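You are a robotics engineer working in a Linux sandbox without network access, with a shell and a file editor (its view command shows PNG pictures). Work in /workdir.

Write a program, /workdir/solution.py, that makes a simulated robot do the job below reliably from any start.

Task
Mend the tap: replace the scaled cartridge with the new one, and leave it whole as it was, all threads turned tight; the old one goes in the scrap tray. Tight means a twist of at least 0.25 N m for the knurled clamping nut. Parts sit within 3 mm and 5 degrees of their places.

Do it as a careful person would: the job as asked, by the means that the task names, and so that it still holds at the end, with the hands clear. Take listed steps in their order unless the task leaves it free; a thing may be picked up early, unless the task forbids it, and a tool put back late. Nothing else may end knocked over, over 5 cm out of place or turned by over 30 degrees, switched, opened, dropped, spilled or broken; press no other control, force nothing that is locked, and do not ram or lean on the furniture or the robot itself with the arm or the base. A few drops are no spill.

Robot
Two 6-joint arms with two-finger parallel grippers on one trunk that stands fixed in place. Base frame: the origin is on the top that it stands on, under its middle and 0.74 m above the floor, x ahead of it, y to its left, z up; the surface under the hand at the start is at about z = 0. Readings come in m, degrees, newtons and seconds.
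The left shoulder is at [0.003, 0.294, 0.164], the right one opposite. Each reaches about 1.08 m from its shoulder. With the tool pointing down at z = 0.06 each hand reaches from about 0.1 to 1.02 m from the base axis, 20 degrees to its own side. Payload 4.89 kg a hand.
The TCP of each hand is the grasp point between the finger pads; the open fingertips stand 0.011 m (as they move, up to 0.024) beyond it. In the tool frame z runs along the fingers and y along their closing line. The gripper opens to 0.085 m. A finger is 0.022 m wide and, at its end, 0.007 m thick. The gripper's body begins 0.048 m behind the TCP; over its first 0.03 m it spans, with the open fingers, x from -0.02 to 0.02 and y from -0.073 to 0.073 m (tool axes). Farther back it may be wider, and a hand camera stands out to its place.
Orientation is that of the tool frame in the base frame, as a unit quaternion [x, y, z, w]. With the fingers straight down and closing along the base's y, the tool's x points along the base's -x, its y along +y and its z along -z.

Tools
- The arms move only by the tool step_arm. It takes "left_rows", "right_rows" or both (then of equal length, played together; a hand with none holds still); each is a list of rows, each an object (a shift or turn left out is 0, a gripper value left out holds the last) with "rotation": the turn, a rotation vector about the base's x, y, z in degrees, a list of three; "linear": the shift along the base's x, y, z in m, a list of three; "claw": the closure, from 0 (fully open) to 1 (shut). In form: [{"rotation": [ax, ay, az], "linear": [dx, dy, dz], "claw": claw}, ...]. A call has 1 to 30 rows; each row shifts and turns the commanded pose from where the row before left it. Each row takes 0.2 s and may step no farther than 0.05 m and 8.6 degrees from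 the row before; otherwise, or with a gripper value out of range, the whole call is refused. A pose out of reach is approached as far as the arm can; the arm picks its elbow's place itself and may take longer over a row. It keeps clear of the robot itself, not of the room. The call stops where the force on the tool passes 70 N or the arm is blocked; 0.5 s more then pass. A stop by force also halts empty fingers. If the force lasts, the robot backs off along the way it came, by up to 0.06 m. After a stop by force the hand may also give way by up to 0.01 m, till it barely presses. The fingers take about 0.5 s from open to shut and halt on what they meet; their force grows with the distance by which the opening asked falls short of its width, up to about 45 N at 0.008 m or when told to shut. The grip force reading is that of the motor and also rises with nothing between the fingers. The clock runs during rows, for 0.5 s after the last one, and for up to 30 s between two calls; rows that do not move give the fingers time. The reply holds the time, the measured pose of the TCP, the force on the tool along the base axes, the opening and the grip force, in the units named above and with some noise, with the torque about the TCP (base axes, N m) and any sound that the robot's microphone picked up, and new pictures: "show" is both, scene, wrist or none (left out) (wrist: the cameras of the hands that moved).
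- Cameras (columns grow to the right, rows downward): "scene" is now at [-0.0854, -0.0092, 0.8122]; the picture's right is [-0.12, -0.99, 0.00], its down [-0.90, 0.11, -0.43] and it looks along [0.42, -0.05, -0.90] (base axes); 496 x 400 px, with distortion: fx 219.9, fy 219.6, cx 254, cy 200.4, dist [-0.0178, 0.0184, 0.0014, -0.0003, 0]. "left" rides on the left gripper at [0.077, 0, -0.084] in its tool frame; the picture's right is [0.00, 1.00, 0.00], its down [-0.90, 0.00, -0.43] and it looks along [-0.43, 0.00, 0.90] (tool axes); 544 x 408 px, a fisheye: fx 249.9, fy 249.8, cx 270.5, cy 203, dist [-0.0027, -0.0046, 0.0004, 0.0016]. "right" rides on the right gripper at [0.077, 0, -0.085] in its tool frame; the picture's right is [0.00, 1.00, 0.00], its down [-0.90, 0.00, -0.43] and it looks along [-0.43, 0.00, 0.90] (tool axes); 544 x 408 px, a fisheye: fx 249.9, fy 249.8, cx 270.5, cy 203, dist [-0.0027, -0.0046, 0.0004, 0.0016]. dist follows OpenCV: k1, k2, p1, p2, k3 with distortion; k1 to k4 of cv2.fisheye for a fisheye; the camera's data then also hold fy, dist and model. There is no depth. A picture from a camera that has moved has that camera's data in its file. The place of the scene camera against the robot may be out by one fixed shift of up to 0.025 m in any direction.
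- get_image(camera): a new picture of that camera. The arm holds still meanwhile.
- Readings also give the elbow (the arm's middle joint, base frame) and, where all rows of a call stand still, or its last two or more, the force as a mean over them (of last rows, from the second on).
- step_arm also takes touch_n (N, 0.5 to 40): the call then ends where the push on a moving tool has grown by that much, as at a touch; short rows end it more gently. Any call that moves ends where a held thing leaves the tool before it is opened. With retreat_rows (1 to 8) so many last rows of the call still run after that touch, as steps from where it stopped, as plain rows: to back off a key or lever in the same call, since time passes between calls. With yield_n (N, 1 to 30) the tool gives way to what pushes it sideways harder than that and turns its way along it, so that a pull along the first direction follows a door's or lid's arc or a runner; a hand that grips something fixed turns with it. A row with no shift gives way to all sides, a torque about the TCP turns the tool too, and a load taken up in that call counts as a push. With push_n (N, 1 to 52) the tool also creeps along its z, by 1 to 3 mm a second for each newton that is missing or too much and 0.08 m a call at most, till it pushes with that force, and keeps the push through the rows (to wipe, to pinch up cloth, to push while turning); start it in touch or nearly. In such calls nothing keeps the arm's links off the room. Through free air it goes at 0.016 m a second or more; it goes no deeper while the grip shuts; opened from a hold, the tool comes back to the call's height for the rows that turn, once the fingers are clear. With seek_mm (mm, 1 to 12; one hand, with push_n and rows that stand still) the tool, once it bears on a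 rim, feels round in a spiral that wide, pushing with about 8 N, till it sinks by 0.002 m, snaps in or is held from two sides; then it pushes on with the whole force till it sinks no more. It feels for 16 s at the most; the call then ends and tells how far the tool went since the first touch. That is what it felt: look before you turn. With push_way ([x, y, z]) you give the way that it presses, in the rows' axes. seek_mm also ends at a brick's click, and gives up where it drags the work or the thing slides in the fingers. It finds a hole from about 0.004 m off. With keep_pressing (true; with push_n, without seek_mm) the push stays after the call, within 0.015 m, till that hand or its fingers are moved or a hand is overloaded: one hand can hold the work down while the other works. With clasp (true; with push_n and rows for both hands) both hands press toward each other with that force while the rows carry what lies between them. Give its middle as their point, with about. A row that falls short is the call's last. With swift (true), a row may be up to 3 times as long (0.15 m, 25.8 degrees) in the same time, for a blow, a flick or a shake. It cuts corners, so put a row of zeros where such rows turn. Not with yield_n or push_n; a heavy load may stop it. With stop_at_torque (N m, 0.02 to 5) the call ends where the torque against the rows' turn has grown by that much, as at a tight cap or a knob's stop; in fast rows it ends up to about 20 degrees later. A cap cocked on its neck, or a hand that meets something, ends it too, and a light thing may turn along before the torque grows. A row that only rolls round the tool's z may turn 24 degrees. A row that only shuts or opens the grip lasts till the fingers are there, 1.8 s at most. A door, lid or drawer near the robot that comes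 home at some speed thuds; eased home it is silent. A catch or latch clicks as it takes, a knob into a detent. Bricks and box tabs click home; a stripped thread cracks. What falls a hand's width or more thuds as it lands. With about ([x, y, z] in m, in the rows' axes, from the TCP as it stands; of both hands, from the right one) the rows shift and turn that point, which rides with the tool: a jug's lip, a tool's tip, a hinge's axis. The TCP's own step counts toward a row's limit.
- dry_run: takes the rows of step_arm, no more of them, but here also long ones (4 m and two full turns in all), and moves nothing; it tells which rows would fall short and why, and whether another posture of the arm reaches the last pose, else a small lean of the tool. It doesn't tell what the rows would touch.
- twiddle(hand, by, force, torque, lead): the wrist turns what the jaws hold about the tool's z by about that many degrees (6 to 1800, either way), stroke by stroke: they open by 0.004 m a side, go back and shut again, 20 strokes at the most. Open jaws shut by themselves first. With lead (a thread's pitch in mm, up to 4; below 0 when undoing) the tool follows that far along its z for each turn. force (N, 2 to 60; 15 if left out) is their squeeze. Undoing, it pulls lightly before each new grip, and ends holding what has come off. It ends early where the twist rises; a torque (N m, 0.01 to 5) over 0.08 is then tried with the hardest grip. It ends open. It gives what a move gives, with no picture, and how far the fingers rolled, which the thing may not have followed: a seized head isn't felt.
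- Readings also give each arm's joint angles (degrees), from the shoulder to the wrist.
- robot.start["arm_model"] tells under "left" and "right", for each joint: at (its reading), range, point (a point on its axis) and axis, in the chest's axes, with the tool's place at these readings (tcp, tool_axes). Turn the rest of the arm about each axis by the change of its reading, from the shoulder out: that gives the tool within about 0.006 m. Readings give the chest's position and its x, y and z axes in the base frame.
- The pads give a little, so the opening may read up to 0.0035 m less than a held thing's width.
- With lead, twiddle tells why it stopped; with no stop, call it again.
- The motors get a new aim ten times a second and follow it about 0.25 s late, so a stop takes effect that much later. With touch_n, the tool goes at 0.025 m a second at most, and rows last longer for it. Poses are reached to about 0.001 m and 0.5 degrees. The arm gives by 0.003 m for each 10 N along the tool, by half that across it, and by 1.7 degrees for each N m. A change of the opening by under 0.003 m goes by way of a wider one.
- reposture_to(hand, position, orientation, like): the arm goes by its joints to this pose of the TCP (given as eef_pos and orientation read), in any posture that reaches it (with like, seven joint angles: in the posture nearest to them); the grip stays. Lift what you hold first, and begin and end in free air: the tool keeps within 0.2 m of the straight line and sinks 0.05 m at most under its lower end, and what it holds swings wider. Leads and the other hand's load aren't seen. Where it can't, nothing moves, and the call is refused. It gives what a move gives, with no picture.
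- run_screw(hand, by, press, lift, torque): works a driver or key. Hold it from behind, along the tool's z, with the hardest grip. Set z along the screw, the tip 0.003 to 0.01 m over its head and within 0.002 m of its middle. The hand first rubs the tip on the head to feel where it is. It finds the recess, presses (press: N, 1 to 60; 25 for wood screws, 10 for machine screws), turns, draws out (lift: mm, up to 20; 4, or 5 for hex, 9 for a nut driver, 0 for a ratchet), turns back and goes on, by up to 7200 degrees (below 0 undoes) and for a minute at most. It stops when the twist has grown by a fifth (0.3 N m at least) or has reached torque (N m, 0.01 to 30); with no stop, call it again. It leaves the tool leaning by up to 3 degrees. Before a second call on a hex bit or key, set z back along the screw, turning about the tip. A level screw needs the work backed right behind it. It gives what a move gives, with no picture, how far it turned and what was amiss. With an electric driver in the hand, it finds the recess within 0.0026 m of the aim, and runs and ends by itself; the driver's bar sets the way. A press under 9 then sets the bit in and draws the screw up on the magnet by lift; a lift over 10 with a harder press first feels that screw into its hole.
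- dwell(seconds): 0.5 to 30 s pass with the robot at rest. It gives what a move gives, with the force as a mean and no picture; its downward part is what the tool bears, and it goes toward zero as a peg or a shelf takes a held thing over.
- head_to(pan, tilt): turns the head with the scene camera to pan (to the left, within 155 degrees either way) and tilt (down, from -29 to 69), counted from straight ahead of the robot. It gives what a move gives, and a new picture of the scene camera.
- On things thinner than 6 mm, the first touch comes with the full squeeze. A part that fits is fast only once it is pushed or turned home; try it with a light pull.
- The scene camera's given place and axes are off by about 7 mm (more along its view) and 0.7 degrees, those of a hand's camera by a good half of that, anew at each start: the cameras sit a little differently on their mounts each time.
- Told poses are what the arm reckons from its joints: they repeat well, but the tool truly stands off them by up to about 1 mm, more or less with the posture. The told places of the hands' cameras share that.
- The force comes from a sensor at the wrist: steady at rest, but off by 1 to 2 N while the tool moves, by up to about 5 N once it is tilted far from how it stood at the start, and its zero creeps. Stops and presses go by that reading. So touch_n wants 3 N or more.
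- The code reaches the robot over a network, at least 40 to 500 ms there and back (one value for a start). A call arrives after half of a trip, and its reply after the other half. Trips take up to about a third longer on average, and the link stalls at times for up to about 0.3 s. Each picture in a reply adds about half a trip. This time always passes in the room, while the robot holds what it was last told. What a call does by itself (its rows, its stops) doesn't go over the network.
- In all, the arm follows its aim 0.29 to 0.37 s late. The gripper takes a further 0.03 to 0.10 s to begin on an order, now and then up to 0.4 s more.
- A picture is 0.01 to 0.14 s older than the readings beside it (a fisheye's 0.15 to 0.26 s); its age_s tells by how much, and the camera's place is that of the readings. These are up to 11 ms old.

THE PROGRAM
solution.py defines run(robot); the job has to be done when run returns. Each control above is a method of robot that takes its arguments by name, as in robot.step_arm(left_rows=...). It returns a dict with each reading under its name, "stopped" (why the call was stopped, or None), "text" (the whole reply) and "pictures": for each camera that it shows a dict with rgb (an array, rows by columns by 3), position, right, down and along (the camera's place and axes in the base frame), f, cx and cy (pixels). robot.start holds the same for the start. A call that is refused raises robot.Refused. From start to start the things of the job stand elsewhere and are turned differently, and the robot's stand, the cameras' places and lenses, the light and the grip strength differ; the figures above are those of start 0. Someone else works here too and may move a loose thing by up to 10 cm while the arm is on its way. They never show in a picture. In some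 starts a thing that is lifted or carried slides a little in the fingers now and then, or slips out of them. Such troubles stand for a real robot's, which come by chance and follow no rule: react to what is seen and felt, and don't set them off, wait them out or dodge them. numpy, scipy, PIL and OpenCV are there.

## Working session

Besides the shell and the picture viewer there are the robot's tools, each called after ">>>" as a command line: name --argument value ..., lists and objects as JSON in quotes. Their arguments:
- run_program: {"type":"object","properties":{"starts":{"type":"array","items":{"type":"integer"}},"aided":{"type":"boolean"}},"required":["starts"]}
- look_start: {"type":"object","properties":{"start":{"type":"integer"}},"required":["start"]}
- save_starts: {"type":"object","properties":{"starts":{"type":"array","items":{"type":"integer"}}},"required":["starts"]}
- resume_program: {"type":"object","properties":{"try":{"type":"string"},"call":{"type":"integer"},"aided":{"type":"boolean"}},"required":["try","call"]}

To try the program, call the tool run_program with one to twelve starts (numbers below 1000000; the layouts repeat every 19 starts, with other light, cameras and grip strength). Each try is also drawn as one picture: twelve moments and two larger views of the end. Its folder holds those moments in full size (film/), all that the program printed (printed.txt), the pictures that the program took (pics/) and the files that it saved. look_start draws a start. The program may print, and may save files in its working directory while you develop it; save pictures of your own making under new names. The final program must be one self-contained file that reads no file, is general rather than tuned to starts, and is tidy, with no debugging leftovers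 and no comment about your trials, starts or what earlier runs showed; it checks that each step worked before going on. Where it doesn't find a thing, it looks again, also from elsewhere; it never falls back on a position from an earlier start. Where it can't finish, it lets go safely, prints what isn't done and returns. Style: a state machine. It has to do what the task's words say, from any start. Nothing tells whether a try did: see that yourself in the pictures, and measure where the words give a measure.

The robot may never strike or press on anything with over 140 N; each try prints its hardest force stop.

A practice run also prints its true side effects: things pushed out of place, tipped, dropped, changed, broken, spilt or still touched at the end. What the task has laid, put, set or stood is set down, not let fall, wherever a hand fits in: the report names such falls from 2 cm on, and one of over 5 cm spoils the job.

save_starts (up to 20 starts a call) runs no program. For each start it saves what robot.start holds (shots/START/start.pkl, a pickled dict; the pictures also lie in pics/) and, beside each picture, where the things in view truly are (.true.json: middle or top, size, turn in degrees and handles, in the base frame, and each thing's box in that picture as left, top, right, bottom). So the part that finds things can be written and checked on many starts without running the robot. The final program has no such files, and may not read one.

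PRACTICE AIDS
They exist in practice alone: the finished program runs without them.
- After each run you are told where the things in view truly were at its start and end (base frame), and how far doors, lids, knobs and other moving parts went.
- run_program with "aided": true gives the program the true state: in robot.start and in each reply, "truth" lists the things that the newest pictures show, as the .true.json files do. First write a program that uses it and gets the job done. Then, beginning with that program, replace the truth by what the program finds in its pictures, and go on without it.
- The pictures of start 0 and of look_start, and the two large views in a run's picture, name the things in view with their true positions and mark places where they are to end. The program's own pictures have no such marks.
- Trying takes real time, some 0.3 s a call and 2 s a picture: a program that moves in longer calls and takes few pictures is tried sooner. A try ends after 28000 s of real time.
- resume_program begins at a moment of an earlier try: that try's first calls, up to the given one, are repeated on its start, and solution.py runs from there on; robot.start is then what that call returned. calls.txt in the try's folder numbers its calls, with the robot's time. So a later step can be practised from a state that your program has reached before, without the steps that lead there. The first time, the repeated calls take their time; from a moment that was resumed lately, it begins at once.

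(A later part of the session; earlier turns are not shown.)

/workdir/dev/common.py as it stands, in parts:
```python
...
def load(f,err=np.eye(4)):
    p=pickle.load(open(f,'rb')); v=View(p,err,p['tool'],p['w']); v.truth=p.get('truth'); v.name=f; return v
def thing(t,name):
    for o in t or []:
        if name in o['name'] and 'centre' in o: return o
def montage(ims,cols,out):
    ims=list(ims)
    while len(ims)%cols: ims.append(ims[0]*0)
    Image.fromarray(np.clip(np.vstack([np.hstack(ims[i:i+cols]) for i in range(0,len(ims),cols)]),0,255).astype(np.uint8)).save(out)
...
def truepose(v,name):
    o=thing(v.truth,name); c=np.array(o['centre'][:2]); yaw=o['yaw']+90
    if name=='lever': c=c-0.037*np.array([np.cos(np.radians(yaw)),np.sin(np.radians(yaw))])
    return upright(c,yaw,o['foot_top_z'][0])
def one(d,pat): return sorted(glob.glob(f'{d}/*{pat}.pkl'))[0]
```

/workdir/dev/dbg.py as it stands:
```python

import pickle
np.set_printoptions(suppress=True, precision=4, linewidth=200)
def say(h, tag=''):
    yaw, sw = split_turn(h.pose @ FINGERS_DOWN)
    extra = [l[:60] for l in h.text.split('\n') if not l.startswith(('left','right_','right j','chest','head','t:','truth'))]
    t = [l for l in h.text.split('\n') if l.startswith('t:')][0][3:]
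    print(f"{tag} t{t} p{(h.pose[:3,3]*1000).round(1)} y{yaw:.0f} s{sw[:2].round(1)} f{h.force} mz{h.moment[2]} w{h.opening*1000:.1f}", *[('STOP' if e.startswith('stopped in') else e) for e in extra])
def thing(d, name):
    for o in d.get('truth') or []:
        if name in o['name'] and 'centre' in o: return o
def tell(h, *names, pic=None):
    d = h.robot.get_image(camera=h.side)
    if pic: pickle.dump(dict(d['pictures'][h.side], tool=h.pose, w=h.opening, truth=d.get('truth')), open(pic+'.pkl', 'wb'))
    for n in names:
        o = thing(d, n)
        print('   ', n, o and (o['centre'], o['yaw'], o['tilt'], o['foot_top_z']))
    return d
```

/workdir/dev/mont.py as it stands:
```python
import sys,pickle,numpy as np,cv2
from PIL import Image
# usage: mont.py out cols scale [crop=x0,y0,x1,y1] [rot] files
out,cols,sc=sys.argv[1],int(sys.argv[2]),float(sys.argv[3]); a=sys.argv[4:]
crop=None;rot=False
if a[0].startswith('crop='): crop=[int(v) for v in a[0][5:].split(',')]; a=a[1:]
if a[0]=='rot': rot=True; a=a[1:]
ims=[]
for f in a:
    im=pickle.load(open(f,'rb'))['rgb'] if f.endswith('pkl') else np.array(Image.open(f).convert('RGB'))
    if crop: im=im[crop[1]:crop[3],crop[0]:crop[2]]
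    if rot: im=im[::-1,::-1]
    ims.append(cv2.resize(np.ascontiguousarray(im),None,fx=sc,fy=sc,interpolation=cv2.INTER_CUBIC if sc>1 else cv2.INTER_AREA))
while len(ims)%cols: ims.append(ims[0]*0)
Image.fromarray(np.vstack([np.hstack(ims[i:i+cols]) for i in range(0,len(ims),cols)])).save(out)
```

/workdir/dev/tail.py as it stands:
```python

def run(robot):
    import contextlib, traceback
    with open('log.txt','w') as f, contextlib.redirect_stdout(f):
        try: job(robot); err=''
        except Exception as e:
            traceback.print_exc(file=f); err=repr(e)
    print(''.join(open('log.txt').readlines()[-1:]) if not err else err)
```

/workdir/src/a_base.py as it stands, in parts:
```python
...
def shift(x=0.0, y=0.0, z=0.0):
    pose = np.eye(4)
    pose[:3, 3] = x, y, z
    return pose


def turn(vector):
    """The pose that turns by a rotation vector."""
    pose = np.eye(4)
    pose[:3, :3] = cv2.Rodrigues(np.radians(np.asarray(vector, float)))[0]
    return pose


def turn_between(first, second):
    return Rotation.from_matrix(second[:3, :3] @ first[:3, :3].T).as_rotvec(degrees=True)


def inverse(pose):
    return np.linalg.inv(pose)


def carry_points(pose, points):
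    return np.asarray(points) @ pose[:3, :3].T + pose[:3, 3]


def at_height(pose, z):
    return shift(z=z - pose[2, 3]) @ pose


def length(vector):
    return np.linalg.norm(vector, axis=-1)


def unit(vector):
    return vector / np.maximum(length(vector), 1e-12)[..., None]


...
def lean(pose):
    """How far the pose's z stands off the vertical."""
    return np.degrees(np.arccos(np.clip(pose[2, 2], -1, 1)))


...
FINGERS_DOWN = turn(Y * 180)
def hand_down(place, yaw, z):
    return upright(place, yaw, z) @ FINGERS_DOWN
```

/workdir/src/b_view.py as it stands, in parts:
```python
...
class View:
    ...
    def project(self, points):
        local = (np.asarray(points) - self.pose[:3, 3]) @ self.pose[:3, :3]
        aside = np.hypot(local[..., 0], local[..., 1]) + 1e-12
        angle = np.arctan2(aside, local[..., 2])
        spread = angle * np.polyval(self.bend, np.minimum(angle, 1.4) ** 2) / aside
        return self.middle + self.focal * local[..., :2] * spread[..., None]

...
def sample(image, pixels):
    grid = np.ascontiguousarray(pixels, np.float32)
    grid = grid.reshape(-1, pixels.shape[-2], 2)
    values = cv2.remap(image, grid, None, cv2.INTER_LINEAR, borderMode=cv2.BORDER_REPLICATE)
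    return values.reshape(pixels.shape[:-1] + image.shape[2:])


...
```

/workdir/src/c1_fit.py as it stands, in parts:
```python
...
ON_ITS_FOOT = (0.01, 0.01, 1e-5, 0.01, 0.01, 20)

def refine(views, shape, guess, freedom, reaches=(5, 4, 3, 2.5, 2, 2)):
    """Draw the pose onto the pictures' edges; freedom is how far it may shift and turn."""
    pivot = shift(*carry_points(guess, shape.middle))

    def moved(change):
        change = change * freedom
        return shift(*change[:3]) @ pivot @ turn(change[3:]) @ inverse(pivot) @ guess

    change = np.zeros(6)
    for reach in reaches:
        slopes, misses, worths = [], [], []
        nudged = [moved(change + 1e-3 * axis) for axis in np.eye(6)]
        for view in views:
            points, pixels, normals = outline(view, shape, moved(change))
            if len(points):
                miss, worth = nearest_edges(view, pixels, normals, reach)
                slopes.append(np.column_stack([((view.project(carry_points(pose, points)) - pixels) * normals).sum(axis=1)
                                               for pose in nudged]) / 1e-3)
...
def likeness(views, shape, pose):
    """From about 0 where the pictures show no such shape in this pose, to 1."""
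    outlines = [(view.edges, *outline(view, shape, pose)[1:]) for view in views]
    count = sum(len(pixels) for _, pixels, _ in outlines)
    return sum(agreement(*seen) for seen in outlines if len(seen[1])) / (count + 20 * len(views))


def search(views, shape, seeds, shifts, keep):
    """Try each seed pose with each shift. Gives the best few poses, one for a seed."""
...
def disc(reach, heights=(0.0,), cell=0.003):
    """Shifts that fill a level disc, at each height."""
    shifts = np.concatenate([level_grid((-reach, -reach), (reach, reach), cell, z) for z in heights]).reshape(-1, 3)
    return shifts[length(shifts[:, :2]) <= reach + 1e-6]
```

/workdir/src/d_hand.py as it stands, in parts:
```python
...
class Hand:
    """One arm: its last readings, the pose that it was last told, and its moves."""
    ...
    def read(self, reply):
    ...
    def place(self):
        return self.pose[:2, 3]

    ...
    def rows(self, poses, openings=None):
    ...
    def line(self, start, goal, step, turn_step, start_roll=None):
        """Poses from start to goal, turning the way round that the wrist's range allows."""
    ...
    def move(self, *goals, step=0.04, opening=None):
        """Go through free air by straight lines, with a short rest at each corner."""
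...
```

View /workdir/v1.png

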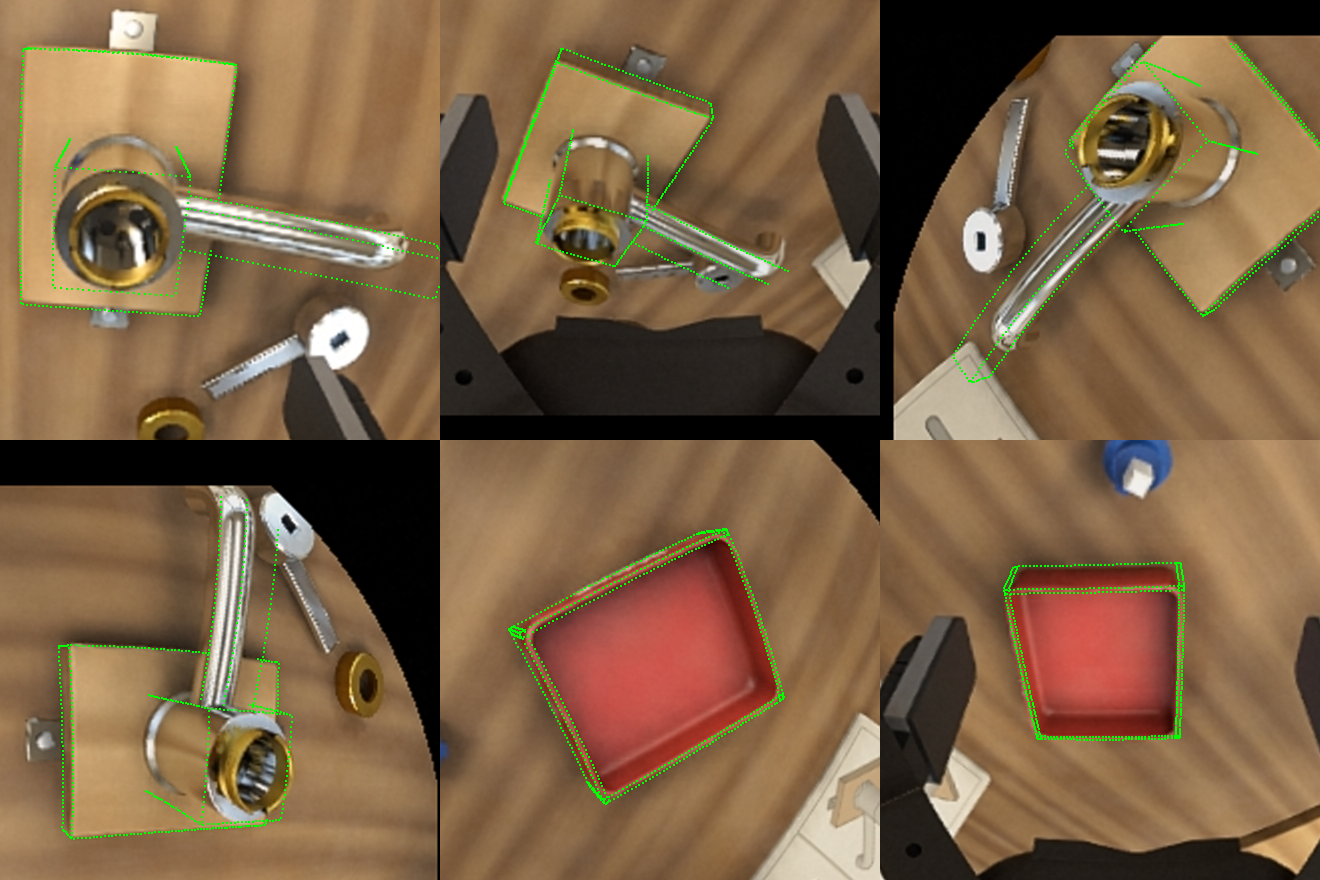

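```bash
cd /workdir
cd dev && cat > t8.py <<'E'
from common import *
cal=pickle.load(open('cal.pkl','rb'))
S={'lever':LEVER_SHAPE,'cover':COVER_SHAPE,'nut':NUT_SHAPE,'new':CARTRIDGE_SHAPE,'scaled':CARTRIDGE_SHAPE}
ROUND=[turn(Z*a)@turn(Y*t) for t in (0,20,40,65,90,115,140,160,180) for a in np.linspace(0,360,1+int(21*np.sin(np.radians(t))),endpoint=False)]
LEV=[turn(Z*a)@turn(Y*p)@turn(X*r) for a in range(0,360,10) for r in (0,30,-30,90,-90,150,-150,180) for p in (-14,0,14)]
def rested(shape,R,place,z):
    m=carry_points(R,shape.middle); return shift(place[0]-m[0],place[1]-m[1],z-carry_points(R,shape.points)[:,2].min())@R
rng=np.random.default_rng(0); out={}
ds=sorted(glob.glob('/workdir/runs/015_*'))[int(sys.argv[1])::2]
for d in ds:
    T=np.array(thing(load(one(d,'cal')).truth,'cover')['centre'][:2])
    for n in S:
        fs=sorted(glob.glob(f'{d}/*fell_{n}.pkl'))
        if len(fs)<3: continue
        vs=[load(f,cal[d]) for f in fs]; o=[thing(v.truth,n) for v in vs if thing(v.truth,n)][0]; c=np.array(o['centre']); t0=time.time()
        Rs=LEV if n=='lever' else ROUND
        if c[2]>0.08: seeds=[rested(S[n],R,T,0.09) for R in Rs]; sh=disc(0.021,np.arange(-0.03,0.04,0.006))
        else:
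            p=c[:2]+rng.normal(0,0.008,2); seeds=[rested(S[n],R,p,0) for R in Rs]; sh=disc(0.027,(0,0.018) if length(p-T)<0.12 else (0,))
        best=search(vs,S[n],seeds,sh,10); t1=time.time()
        r=[refine(vs,S[n],P,ANY_WAY) for P in best]; l=[likeness(vs,S[n],P) for P in r]; k=np.argsort(l)[::-1]; P=r[k[0]]
        alt=[i for i in k if length(r[i][:3,2]-P[:3,2])>0.4 or length(r[i][:3,3]-P[:3,3])>0.01]
        print(f"{d[-7:]} {n:6} true {o['tilt']:3} got {lean(P):5.1f} err {((carry_points(P,S[n].middle)-c)*1000).round(0)} rank {k[0]} like {l[k[0]]:.2f} alt {l[alt[0]] if alt else 0:.2f}/{lean(r[alt[0]]) if alt else 0:.0f} t {t1-t0:.0f}+{time.time()-t1:.0f}")
E
(OMP_NUM_THREADS=1 python3 t8.py 0 > /tmp/a.txt & OMP_NUM_THREADS=1 python3 t8.py 1 > /tmp/b.txt; wait); cat /tmp/a.txt /tmp/b.txt | sort -k2,2 -s
```

```text
_start1 cover  true 180 got 174.7 err [-1.  2. -1.] rank 0 like 0.39 alt 0.33/38 t 0+0
start12 cover  true   0 got  10.8 err [ 2. -1. -0.] rank 7 like 0.40 alt 0.35/177 t 0+0
start16 cover  true   0 got   0.9 err [ 1.  0. -2.] rank 0 like 0.42 alt 0.27/174 t 0+0
_start2 cover  true   0 got   2.3 err [ 2. -1. -2.] rank 0 like 0.47 alt 0.32/175 t 0+0
_start5 cover  true   0 got   7.1 err [-1.  1.  1.] rank 2 like 0.46 alt 0.34/176 t 0+0
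_start8 cover  true   5 got   7.8 err [-1.  1. -1.] rank 3 like 0.44 alt 0.32/161 t 0+0
start10 cover  true 180 got 170.2 err [-1. -1.  1.] rank 7 like 0.35 alt 0.33/161 t 0+0
start13 cover  true  42 got  35.1 err [-2.  0. -4.] rank 0 like 0.31 alt 0.24/142 t 1+0
start17 cover  true 180 got 174.3 err [ 1.  1. -0.] rank 4 like 0.35 alt 0.35/23 t 0+0
_start3 cover  true   0 got   6.6 err [ 1.  1. -0.] rank 7 like 0.47 alt 0.30/178 t 0+0
_start7 cover  true 180 got 175.1 err [-1. -0.  4.] rank 7 like 0.38 alt 0.30/7 t 0+0
_start1 lever  true   0 got   7.6 err [ 2. -0.  0.] rank 3 like 0.47 alt 0.00/0 t 3+0
start12 lever  true   0 got   1.5 err [ 0. -1. -0.] rank 3 like 0.42 alt 0.31/27 t 3+0
start16 lever  true   8 got   5.8 err [-1. -0.  1.] rank 0 like 0.37 alt 0.24/143 t 3+0
_start2 lever  true 174 got 174.7 err [ 1.  1. -1.] rank 0 like 0.48 alt 0.35/19 t 3+0
_start5 lever  true   0 got   0.7 err [-0. -1. -0.] rank 0 like 0.40 alt 0.32/154 t 3+0
_start8 lever  true   0 got   5.4 err [-2.  1. -1.] rank 1 like 0.49 alt 0.40/18 t 3+0
start10 lever  true   0 got   3.8 err [-1. -1. -6.] rank 0 like 0.49 alt 0.39/159 t 3+0
start13 lever  true   0 got   3.8 err [0. 1. 3.] rank 1 like 0.39 alt 0.30/149 t 2+0
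start17 lever  true 174 got 174.0 err [ 1.  1. -3.] rank 1 like 0.46 alt 0.31/154 t 3+0
_start3 lever  true 174 got 173.0 err [ 1.  0. -4.] rank 8 like 0.48 alt 0.36/17 t 3+0
_start7 lever  true   0 got   0.4 err [-1.  0. -1.] rank 1 like 0.47 alt 0.35/163 t 3+0
_start9 lever  true   0 got   2.8 err [1. 1. 0.] rank 7 like 0.46 alt 0.39/160 t 3+0
_start1 new    true   0 got   0.5 err [-0.  2. -1.] rank 0 like 0.41 alt 0.27/19 t 0+0
start16 new    true   0 got   0.4 err [ 1. -0. -3.] rank 0 like 0.44 alt 0.28/16 t 0+0
_start2 new    true  90 got  88.1 err [ 1.  1. -1.] rank 0 like 0.41 alt 0.25/104 t 0+0
_start8 new    true   0 got   0.7 err [-0.  0. -2.] rank 0 like 0.41 alt 0.27/163 t 0+0
start10 new    true   0 got   0.4 err [-0. -1. -4.] rank 0 like 0.35 alt 0.26/18 t 0+0
_start3 new    true   0 got   0.5 err [ 1.  1. -3.] rank 0 like 0.40 alt 0.24/17 t 0+0
_start1 nut    true 180 got 176.1 err [0. 2. 2.] rank 0 like 0.48 alt 0.46/3 t 0+0
start12 nut    true   0 got  10.6 err [ 0. -2.  3.] rank 3 like 0.52 alt 0.40/177 t 0+0
start16 nut    true   0 got   6.1 err [ 1. -0. -2.] rank 0 like 0.55 alt 0.38/152 t 0+0
_start2 nut    true   0 got   6.3 err [ 1.  0. -1.] rank 2 like 0.58 alt 0.37/153 t 0+0
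_start5 nut    true   0 got   8.7 err [-1. -2. -0.] rank 4 like 0.55 alt 0.39/151 t 0+0
_start8 nut    true  26 got  22.4 err [-0. -0. -2.] rank 7 like 0.49 alt 0.36/174 t 0+0
start10 nut    true 180 got  12.5 err [ -1.  -0. -15.] rank 8 like 0.56 alt 0.50/169 t 0+0
start17 nut    true  18 got  19.2 err [ 1.  0. -0.] rank 1 like 0.46 alt 0.25/173 t 1+0
_start3 nut    true   0 got   6.0 err [ 0. -1. -2.] rank 4 like 0.57 alt 0.39/155 t 0+0
_start7 nut    true   0 got   5.4 err [-0. -0.  0.] rank 0 like 0.62 alt 0.41/167 t 0+0
_start1 scaled true  48 got  46.4 err [-1. -0. -0.] rank 5 like 0.35 alt 0.22/140 t 0+0
start16 scaled true  84 got  82.0 err [ 1.  0. -2.] rank 2 like 0.44 alt 0.16/156 t 0+0
_start2 scaled true  90 got  89.8 err [ 1.  2. -1.] rank 0 like 0.37 alt 0.16/18 t 0+0
_start5 scaled true   0 got   0.5 err [-1. -1. -2.] rank 0 like 0.32 alt 0.22/15 t 0+0
_start8 scaled true   0 got   1.1 err [-1.  0. -2.] rank 0 like 0.32 alt 0.21/15 t 0+0
start10 scaled true   0 got   0.4 err [ 0. -1. -5.] rank 0 like 0.38 alt 0.20/17 t 0+0
_start3 scaled true   0 got   0.7 err [ 1. -0. -3.] rank 0 like 0.32 alt 0.20/15 t 0+0
_start7 scaled true   0 got   0.1 err [-0. -1. -2.] rank 0 like 0.35 alt 0.27/180 t 1+0
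```

```bash
cd /workdir
python3 - <<'E'
s=open('src/c1_fit.py').read()
s=s.replace('''def refine(views, shape, guess, freedom, reaches=(5, 4, 3, 2.5, 2, 2)):
    """Draw the pose onto the pictures' edges; freedom is how far it may shift and turn."""
    pivot = shift(*carry_points(guess, shape.middle))
''','''def refine(views, shape, guess, freedom, axes=np.eye(3)):
    """Draw the pose onto the pictures' edges; freedom is how far it may shift and turn in these axes."""
    pivot = shift(*carry_points(guess, shape.middle))
    pivot[:3, :3] = axes
''').replace("for reach in reaches:","for reach in (5, 4, 3, 2.5, 2, 2):")
open('src/c1_fit.py','w').write(s)
E
cd dev && cat > t9.py <<'E'
from common import *
cal=pickle.load(open('cal.pkl','rb'))
S={'lever':LEVER_SHAPE,'cover':COVER_SHAPE,'nut':NUT_SHAPE,'new':CARTRIDGE_SHAPE}
np.set_printoptions(precision=1,formatter={'float':lambda x:f'{x:5.1f}'})
for n in S:
  for d in ['/workdir/runs/014_start1','/workdir/runs/014_start3','/workdir/runs/014_start7','/workdir/runs/013_start2']:
    vs=[load(sorted(glob.glob(f'{d}/*{k}_{n}.pkl'))[-1],cal[d]) for k in('far','near','pre','grip','held')]
    P=refine(vs[:3],S[n],truepose(vs[1],n),ON_ITS_FOOT); P2=refine(vs[2:3],S[n],P,ON_ITS_FOOT)
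    G=inverse(vs[3].tool)@P; G2=inverse(vs[3].tool)@P2; out=[]
    G[1,3]=0
    for v in vs[3:]:
        Q=refine([v],S[n],v.tool@G,(0.001,0.0003,0.004,0.3,3,0.5),v.tool[:3,:3]); H=inverse(v.tool)@Q
        out+=[(H[:3,3]-G[:3,3])*1000,turn_between(G,H)[1:2],round(float(likeness([v],S[n],Q)),2)]
    print(f'{n:6}',d[-1],G[:3,3]*1000,(G2-G)[:1,3]*1000,[round(float(likeness([v],S[n],P)),2) for v in vs[:3]],*out)
E
python3 t9.py; cd ..; python3 dev/mont.py v1.png 4 1.6 crop=152,130,392,340 runs/014_start{1,3,7}/*held_*.pkl
```

```text
lever  1 [ 36.5   0.0  29.9] [ -0.1] [0.4, 0.37, 0.49] [ -0.9   0.0   1.4] [ -0.4] 0.5 [ -0.8   0.5   1.5] [ -0.6] 0.49
lever  3 [ 34.7   0.0  29.6] [ -0.1] [0.19, 0.24, 0.46] [ -1.1   0.3   2.4] [ -0.1] 0.54 [ -1.8   0.1   2.9] [ -0.2] 0.48
lever  7 [ 37.6   0.0  30.2] [ -0.1] [0.5, 0.39, 0.55] [ -0.3   0.1  -0.3] [ -0.4] 0.46 [ -0.5   0.3   0.4] [ -0.2] 0.43
lever  2 [ 36.3   0.0  29.5] [  0.2] [0.39, 0.43, 0.51] [  0.1  -0.1  -1.4] [ -0.7] 0.48 [  0.4  -0.2  -1.1] [ -0.6] 0.47
cover  1 [ -0.1   0.0  20.7] [  0.5] [0.37, 0.41, 0.39] [  0.6   0.6  -0.4] [ -0.8] 0.39 [  0.3   0.3  -0.6] [ -1.4] 0.37
cover  3 [ -0.4   0.0  21.9] [ -0.2] [0.31, 0.36, 0.4] [ -1.1   0.1   1.2] [ -0.2] 0.38 [ -1.1   0.1   0.8] [ -0.7] 0.41
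cover  7 [  0.5   0.0  21.1] [ -0.0] [0.35, 0.4, 0.46] [  0.8   0.0  -0.7] [  0.4] 0.43 [  0.8  -0.2  -2.5] [ -1.7] 0.42
cover  2 [  0.2   0.0  20.8] [  0.1] [0.45, 0.36, 0.39] [  1.3  -0.1  -1.8] [ -0.0] 0.4 [  1.2  -0.0  -3.0] [ -1.8] 0.43
nut    1 [ -0.1   0.0  22.6] [ -0.1] [0.61, 0.63, 0.6] [  1.3  -0.5  -0.7] [  2.5] 0.55 [  0.9  -0.5  -0.7] [  2.2] 0.53
nut    3 [  0.0   0.0  22.9] [ -0.1] [0.51, 0.57, 0.53] [ -1.0  -0.4   2.2] [ -0.2] 0.54 [ -0.5  -0.4   2.2] [ -0.7] 0.55
nut    7 [ -0.9   0.0  22.2] [ -0.2] [0.65, 0.62, 0.65] [ -0.5   0.4   0.1] [  0.4] 0.57 [  1.2   0.4  -1.3] [  1.8] 0.57
nut    2 [  1.9   0.0  22.0] [ -0.3] [0.62, 0.61, 0.54] [  1.1  -0.0  -2.0] [ -1.4] 0.51 [  1.2  -0.2  -2.0] [ -1.4] 0.51
new    1 [ -1.2   0.0  75.6] [  0.1] [0.42, 0.47, 0.49] [ -0.9  -0.3   0.7] [ -1.3] 0.45 [ -0.8   0.5   1.1] [ -1.0] 0.41
new    3 [  0.3   0.0  75.0] [  0.4] [0.4, 0.43, 0.47] [ -1.3  -0.3   0.8] [ -1.8] 0.43 [ -1.1  -0.1   1.1] [ -1.3] 0.35
new    7 [ -0.1   0.0  74.8] [  0.3] [0.44, 0.41, 0.42] [ -2.3   0.2   0.4] [ -3.3] 0.4 [ -0.4   0.6   1.6] [ -0.5] 0.36
new    2 [ -0.3   0.0  75.2] [  0.3] [0.43, 0.46, 0.46] [ -0.6  -0.5   0.4] [ -1.1] 0.46 [ -0.2   0.6  -0.2] [ -0.8] 0.45
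```

View /workdir/v1.png

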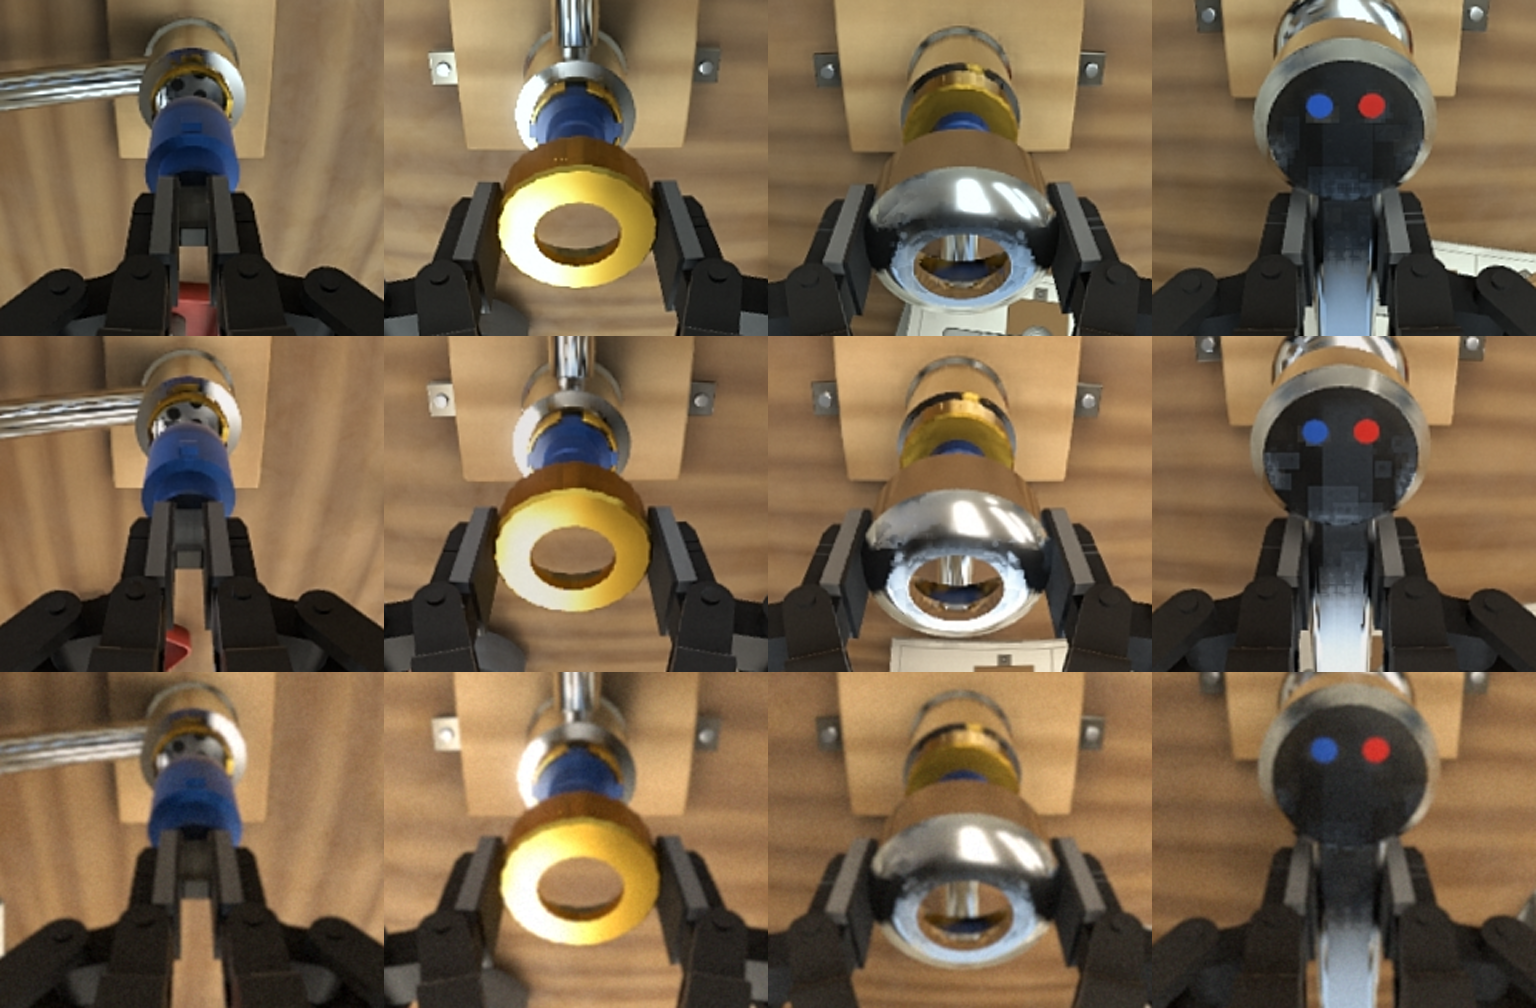

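```bash
cd /workdir
cat > dev/e12.py <<'E'
def job(robot):
    H = Hand(robot,'right'); L=Hand(robot,'left')
    m=robot.start['arm_model']['right']; print(m)
    L.move(at_height(L.aim,0.5), hand_down([0.45,0.5],0,0.58))
    H.move(hand_down([0.42,-0.25],0,0.35))
    def ok(*goals):
        poses=[];s=H.aim;r=H.roll
        for g in goals: poses+=H.line(s,g,0.1,30,r); s=g; r=None
        return robot.dry_run(**H.rows(poses))['text']
    u=np.array([np.cos(0.7),np.sin(0.7),0]); n=np.cross(Z,u)
    for name,sw,z in [('down',0*u,0.02),('down',0*u,0.075),('down',0*u,0.13),('down',0*u,0.19),('down',0*u,0.3),('in30',n*30,0.03),('in45',n*45,0.03),('in80',n*80,0.06),('out45',-n*45,0.03),('sideA',u*45,0.03),('sideB',-u*45,0.03),('inA80',unit(n+u)*80,0.06),('inB80',unit(n-u)*80,0.06)]:
        out=[]
        for yaw in (-90,0,90,170):
            lo,hi=0.05,0.6; why=''
            for k in range(6):
                r=(lo+hi)/2; p=H.foot+u[:2]*r
                g=shift(*p,z)@turn(sw)@turn(Z*yaw)@FINGERS_DOWN
                t=ok(shift(z=0.08)@g,g)
                if 'every row' in t: hi=r
                else: lo=r; why=t.split(': ')[2][:32]
            out.append(round(hi,2))
        print(name,z,out,why)
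    H.move(hand_down([0.4,-0.08],0,0.42))
    for i,t in enumerate((45,75)):
        L.move(shift(0.4,0.15,0.56-0.04*i)@turn(-X*t)@turn(-Z*90)@FINGERS_DOWN); tell(L,pic=f'hand{i}')
    H.move(hand_down([0.4,-0.08],90,0.42),opening=0.008); tell(L,pic='hand2'); print(H.pose)
E
cat src/a_base.py src/d_hand.py dev/dbg.py dev/e12.py dev/tail.py > solution.py; sed -i 's/turn(-Z\*90)@FINGERS_DOWN); tell/turn(Z*90)@FINGERS_DOWN); tell/' solution.py
```

```text
(no output)
```

>>> run_program --starts '[3]' --aided true

```text
start 3: the program ran to its end; ended at 53 s after 321 calls; force stops 0; side effects: none; picture: runs/016_start3/film.png
truly, at the start (base frame, m): new cartridge middle [0.137, -0.031, 0.035], turned 113.0 degrees; chrome tap cover middle [0.285, -0.1, 0.094], turned -90.0 degrees; spare tap lever middle [0.322, -0.1, 0.13], turned -90.0 degrees; scrap tray top [0.36, 0.187, 0.004], turned -124.0 degrees; tap leaflet middle [0.634, 0.043, 0.133], turned -93.0 degrees; scrap tray middle [0.36, 0.187, 0.014], turned -124.0 degrees
truly, at the end (base frame, m): new cartridge middle [0.137, -0.031, 0.035], turned 113.0 degrees; chrome tap cover middle [0.285, -0.1, 0.094], turned -90.0 degrees; spare tap lever middle [0.322, -0.1, 0.13], turned -90.0 degrees; scrap tray top [0.36, 0.187, 0.004], turned -124.0 degrees; tap leaflet middle [0.634, 0.043, 0.133], turned -93.0 degrees
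 [ 0.      0.      0.      1.    ]]
```

```bash
cd /workdir && cat runs/016_start3/log.txt | cut -c1-900; cd dev; cat > t10.py <<'E'
from common import *
ims=[]
for i,(yaw,w) in enumerate([(0,0.085),(0,0.085),(90,0.008)]):
    v=load(f'/workdir/runs/016_start3/hand{i}.pkl'); T=hand_down([0.4,-0.08],yaw,0.42)
    a,b=np.meshgrid(np.arange(-0.13,0.13,0.0005),np.arange(-0.3,0.04,0.0005))
    p=np.stack([a,0*a,b] if i<2 else [0*a,a,b],-1); im=sample(v.rgb,v.project(carry_points(T,p)))**0.7*5
    im[::100,::3]=(0,255,0); im[::3,60::100]=(0,255,0); ims.append(im)
montage(ims,3,'/workdir/v1.png')
E
python3 t10.py
```

```text
{'at': [-1.5, 7.05, 0.0, 80.28, 87.36, 90.02, -1.48], 'range': [[-170.0, 170.0], [-95.0, 112.0], [0.0, 0.0], [2.0, 164.0], [-66.0, 273.0], [-170.0, 170.0], [-175.0, 175.0]], 'point': [[0.06, -0.42, 0.0], [0.0636, -0.282, 0.0], [0.0636, -0.282, 0.0], [0.1123, -0.4144, 0.4218], [0.5037, -0.4246, 0.4401], [0.5071, -0.2976, 0.4401], [0.6071, -0.3003, 0.3402]], 'axis': [[0.0, 0.0, 1.0], [0.0262, 0.9997, 0.0], [0.0, 0.0, 0.0], [0.0262, 0.9997, 0.0], [-0.0262, -0.9997, 0.0], [-0.9997, 0.0262, -0.0006], [0.0006, -0.0004, -1.0]], 'slides': [False, False, False, False, False, False, False], 'tcp': [0.6072, -0.3004, 0.1981], 'tool_axes': [[-1.0, 0.0003, -0.0006], [0.0003, 1.0, -0.0004], [0.0006, -0.0004, -1.0]]}
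down 0.02 [0.26, 0.26, 0.26, 0.26] the arm would meet the robot's b
down 0.075 [0.21, 0.23, 0.21, 0.2] the arm would meet the robot's b
down 0.13 [0.21, 0.21, 0.21, 0.19] joint 6 at its end (1 is at the 
down 0.19 [0.2, 0.17, 0.2, 0.19] joint 6 at its end (1 is at the 
down 0.3 [0.14, 0.14, 0.14, 0.14] the arm can't take that pose fro
in30 0.03 [0.15, 0.15, 0.15, 0.14] the arm would meet the robot's b
in45 0.03 [0.14, 0.13, 0.14, 0.13] the arm would meet the robot's b
in80 0.06 [0.11, 0.11, 0.11, 0.11] the arm would meet the robot's b
out45 0.03 [0.44, 0.44, 0.44, 0.44] the arm would meet the robot's b
sideA 0.03 [0.25, 0.23, 0.25, 0.45] joint 6 at its end (1 is at the 
sideB 0.03 [0.21, 0.22, 0.22, 0.22] the arm would meet the robot's b
inA80 0.06 [0.16, 0.15, 0.16, 0.15] joint 6 at its end (1 is at the 
inB80 0.06 [0.14, 0.12, 0.14, 0.11] the arm would meet the robot's b
[[-0.0028 -1.     -0.0028  0.4001]
 [-1.      0.0028  0.     -0.0796]
 [ 0.      0.0028 -1.      0.4199]
 [ 0.      0.      0.      1.    ]]
```

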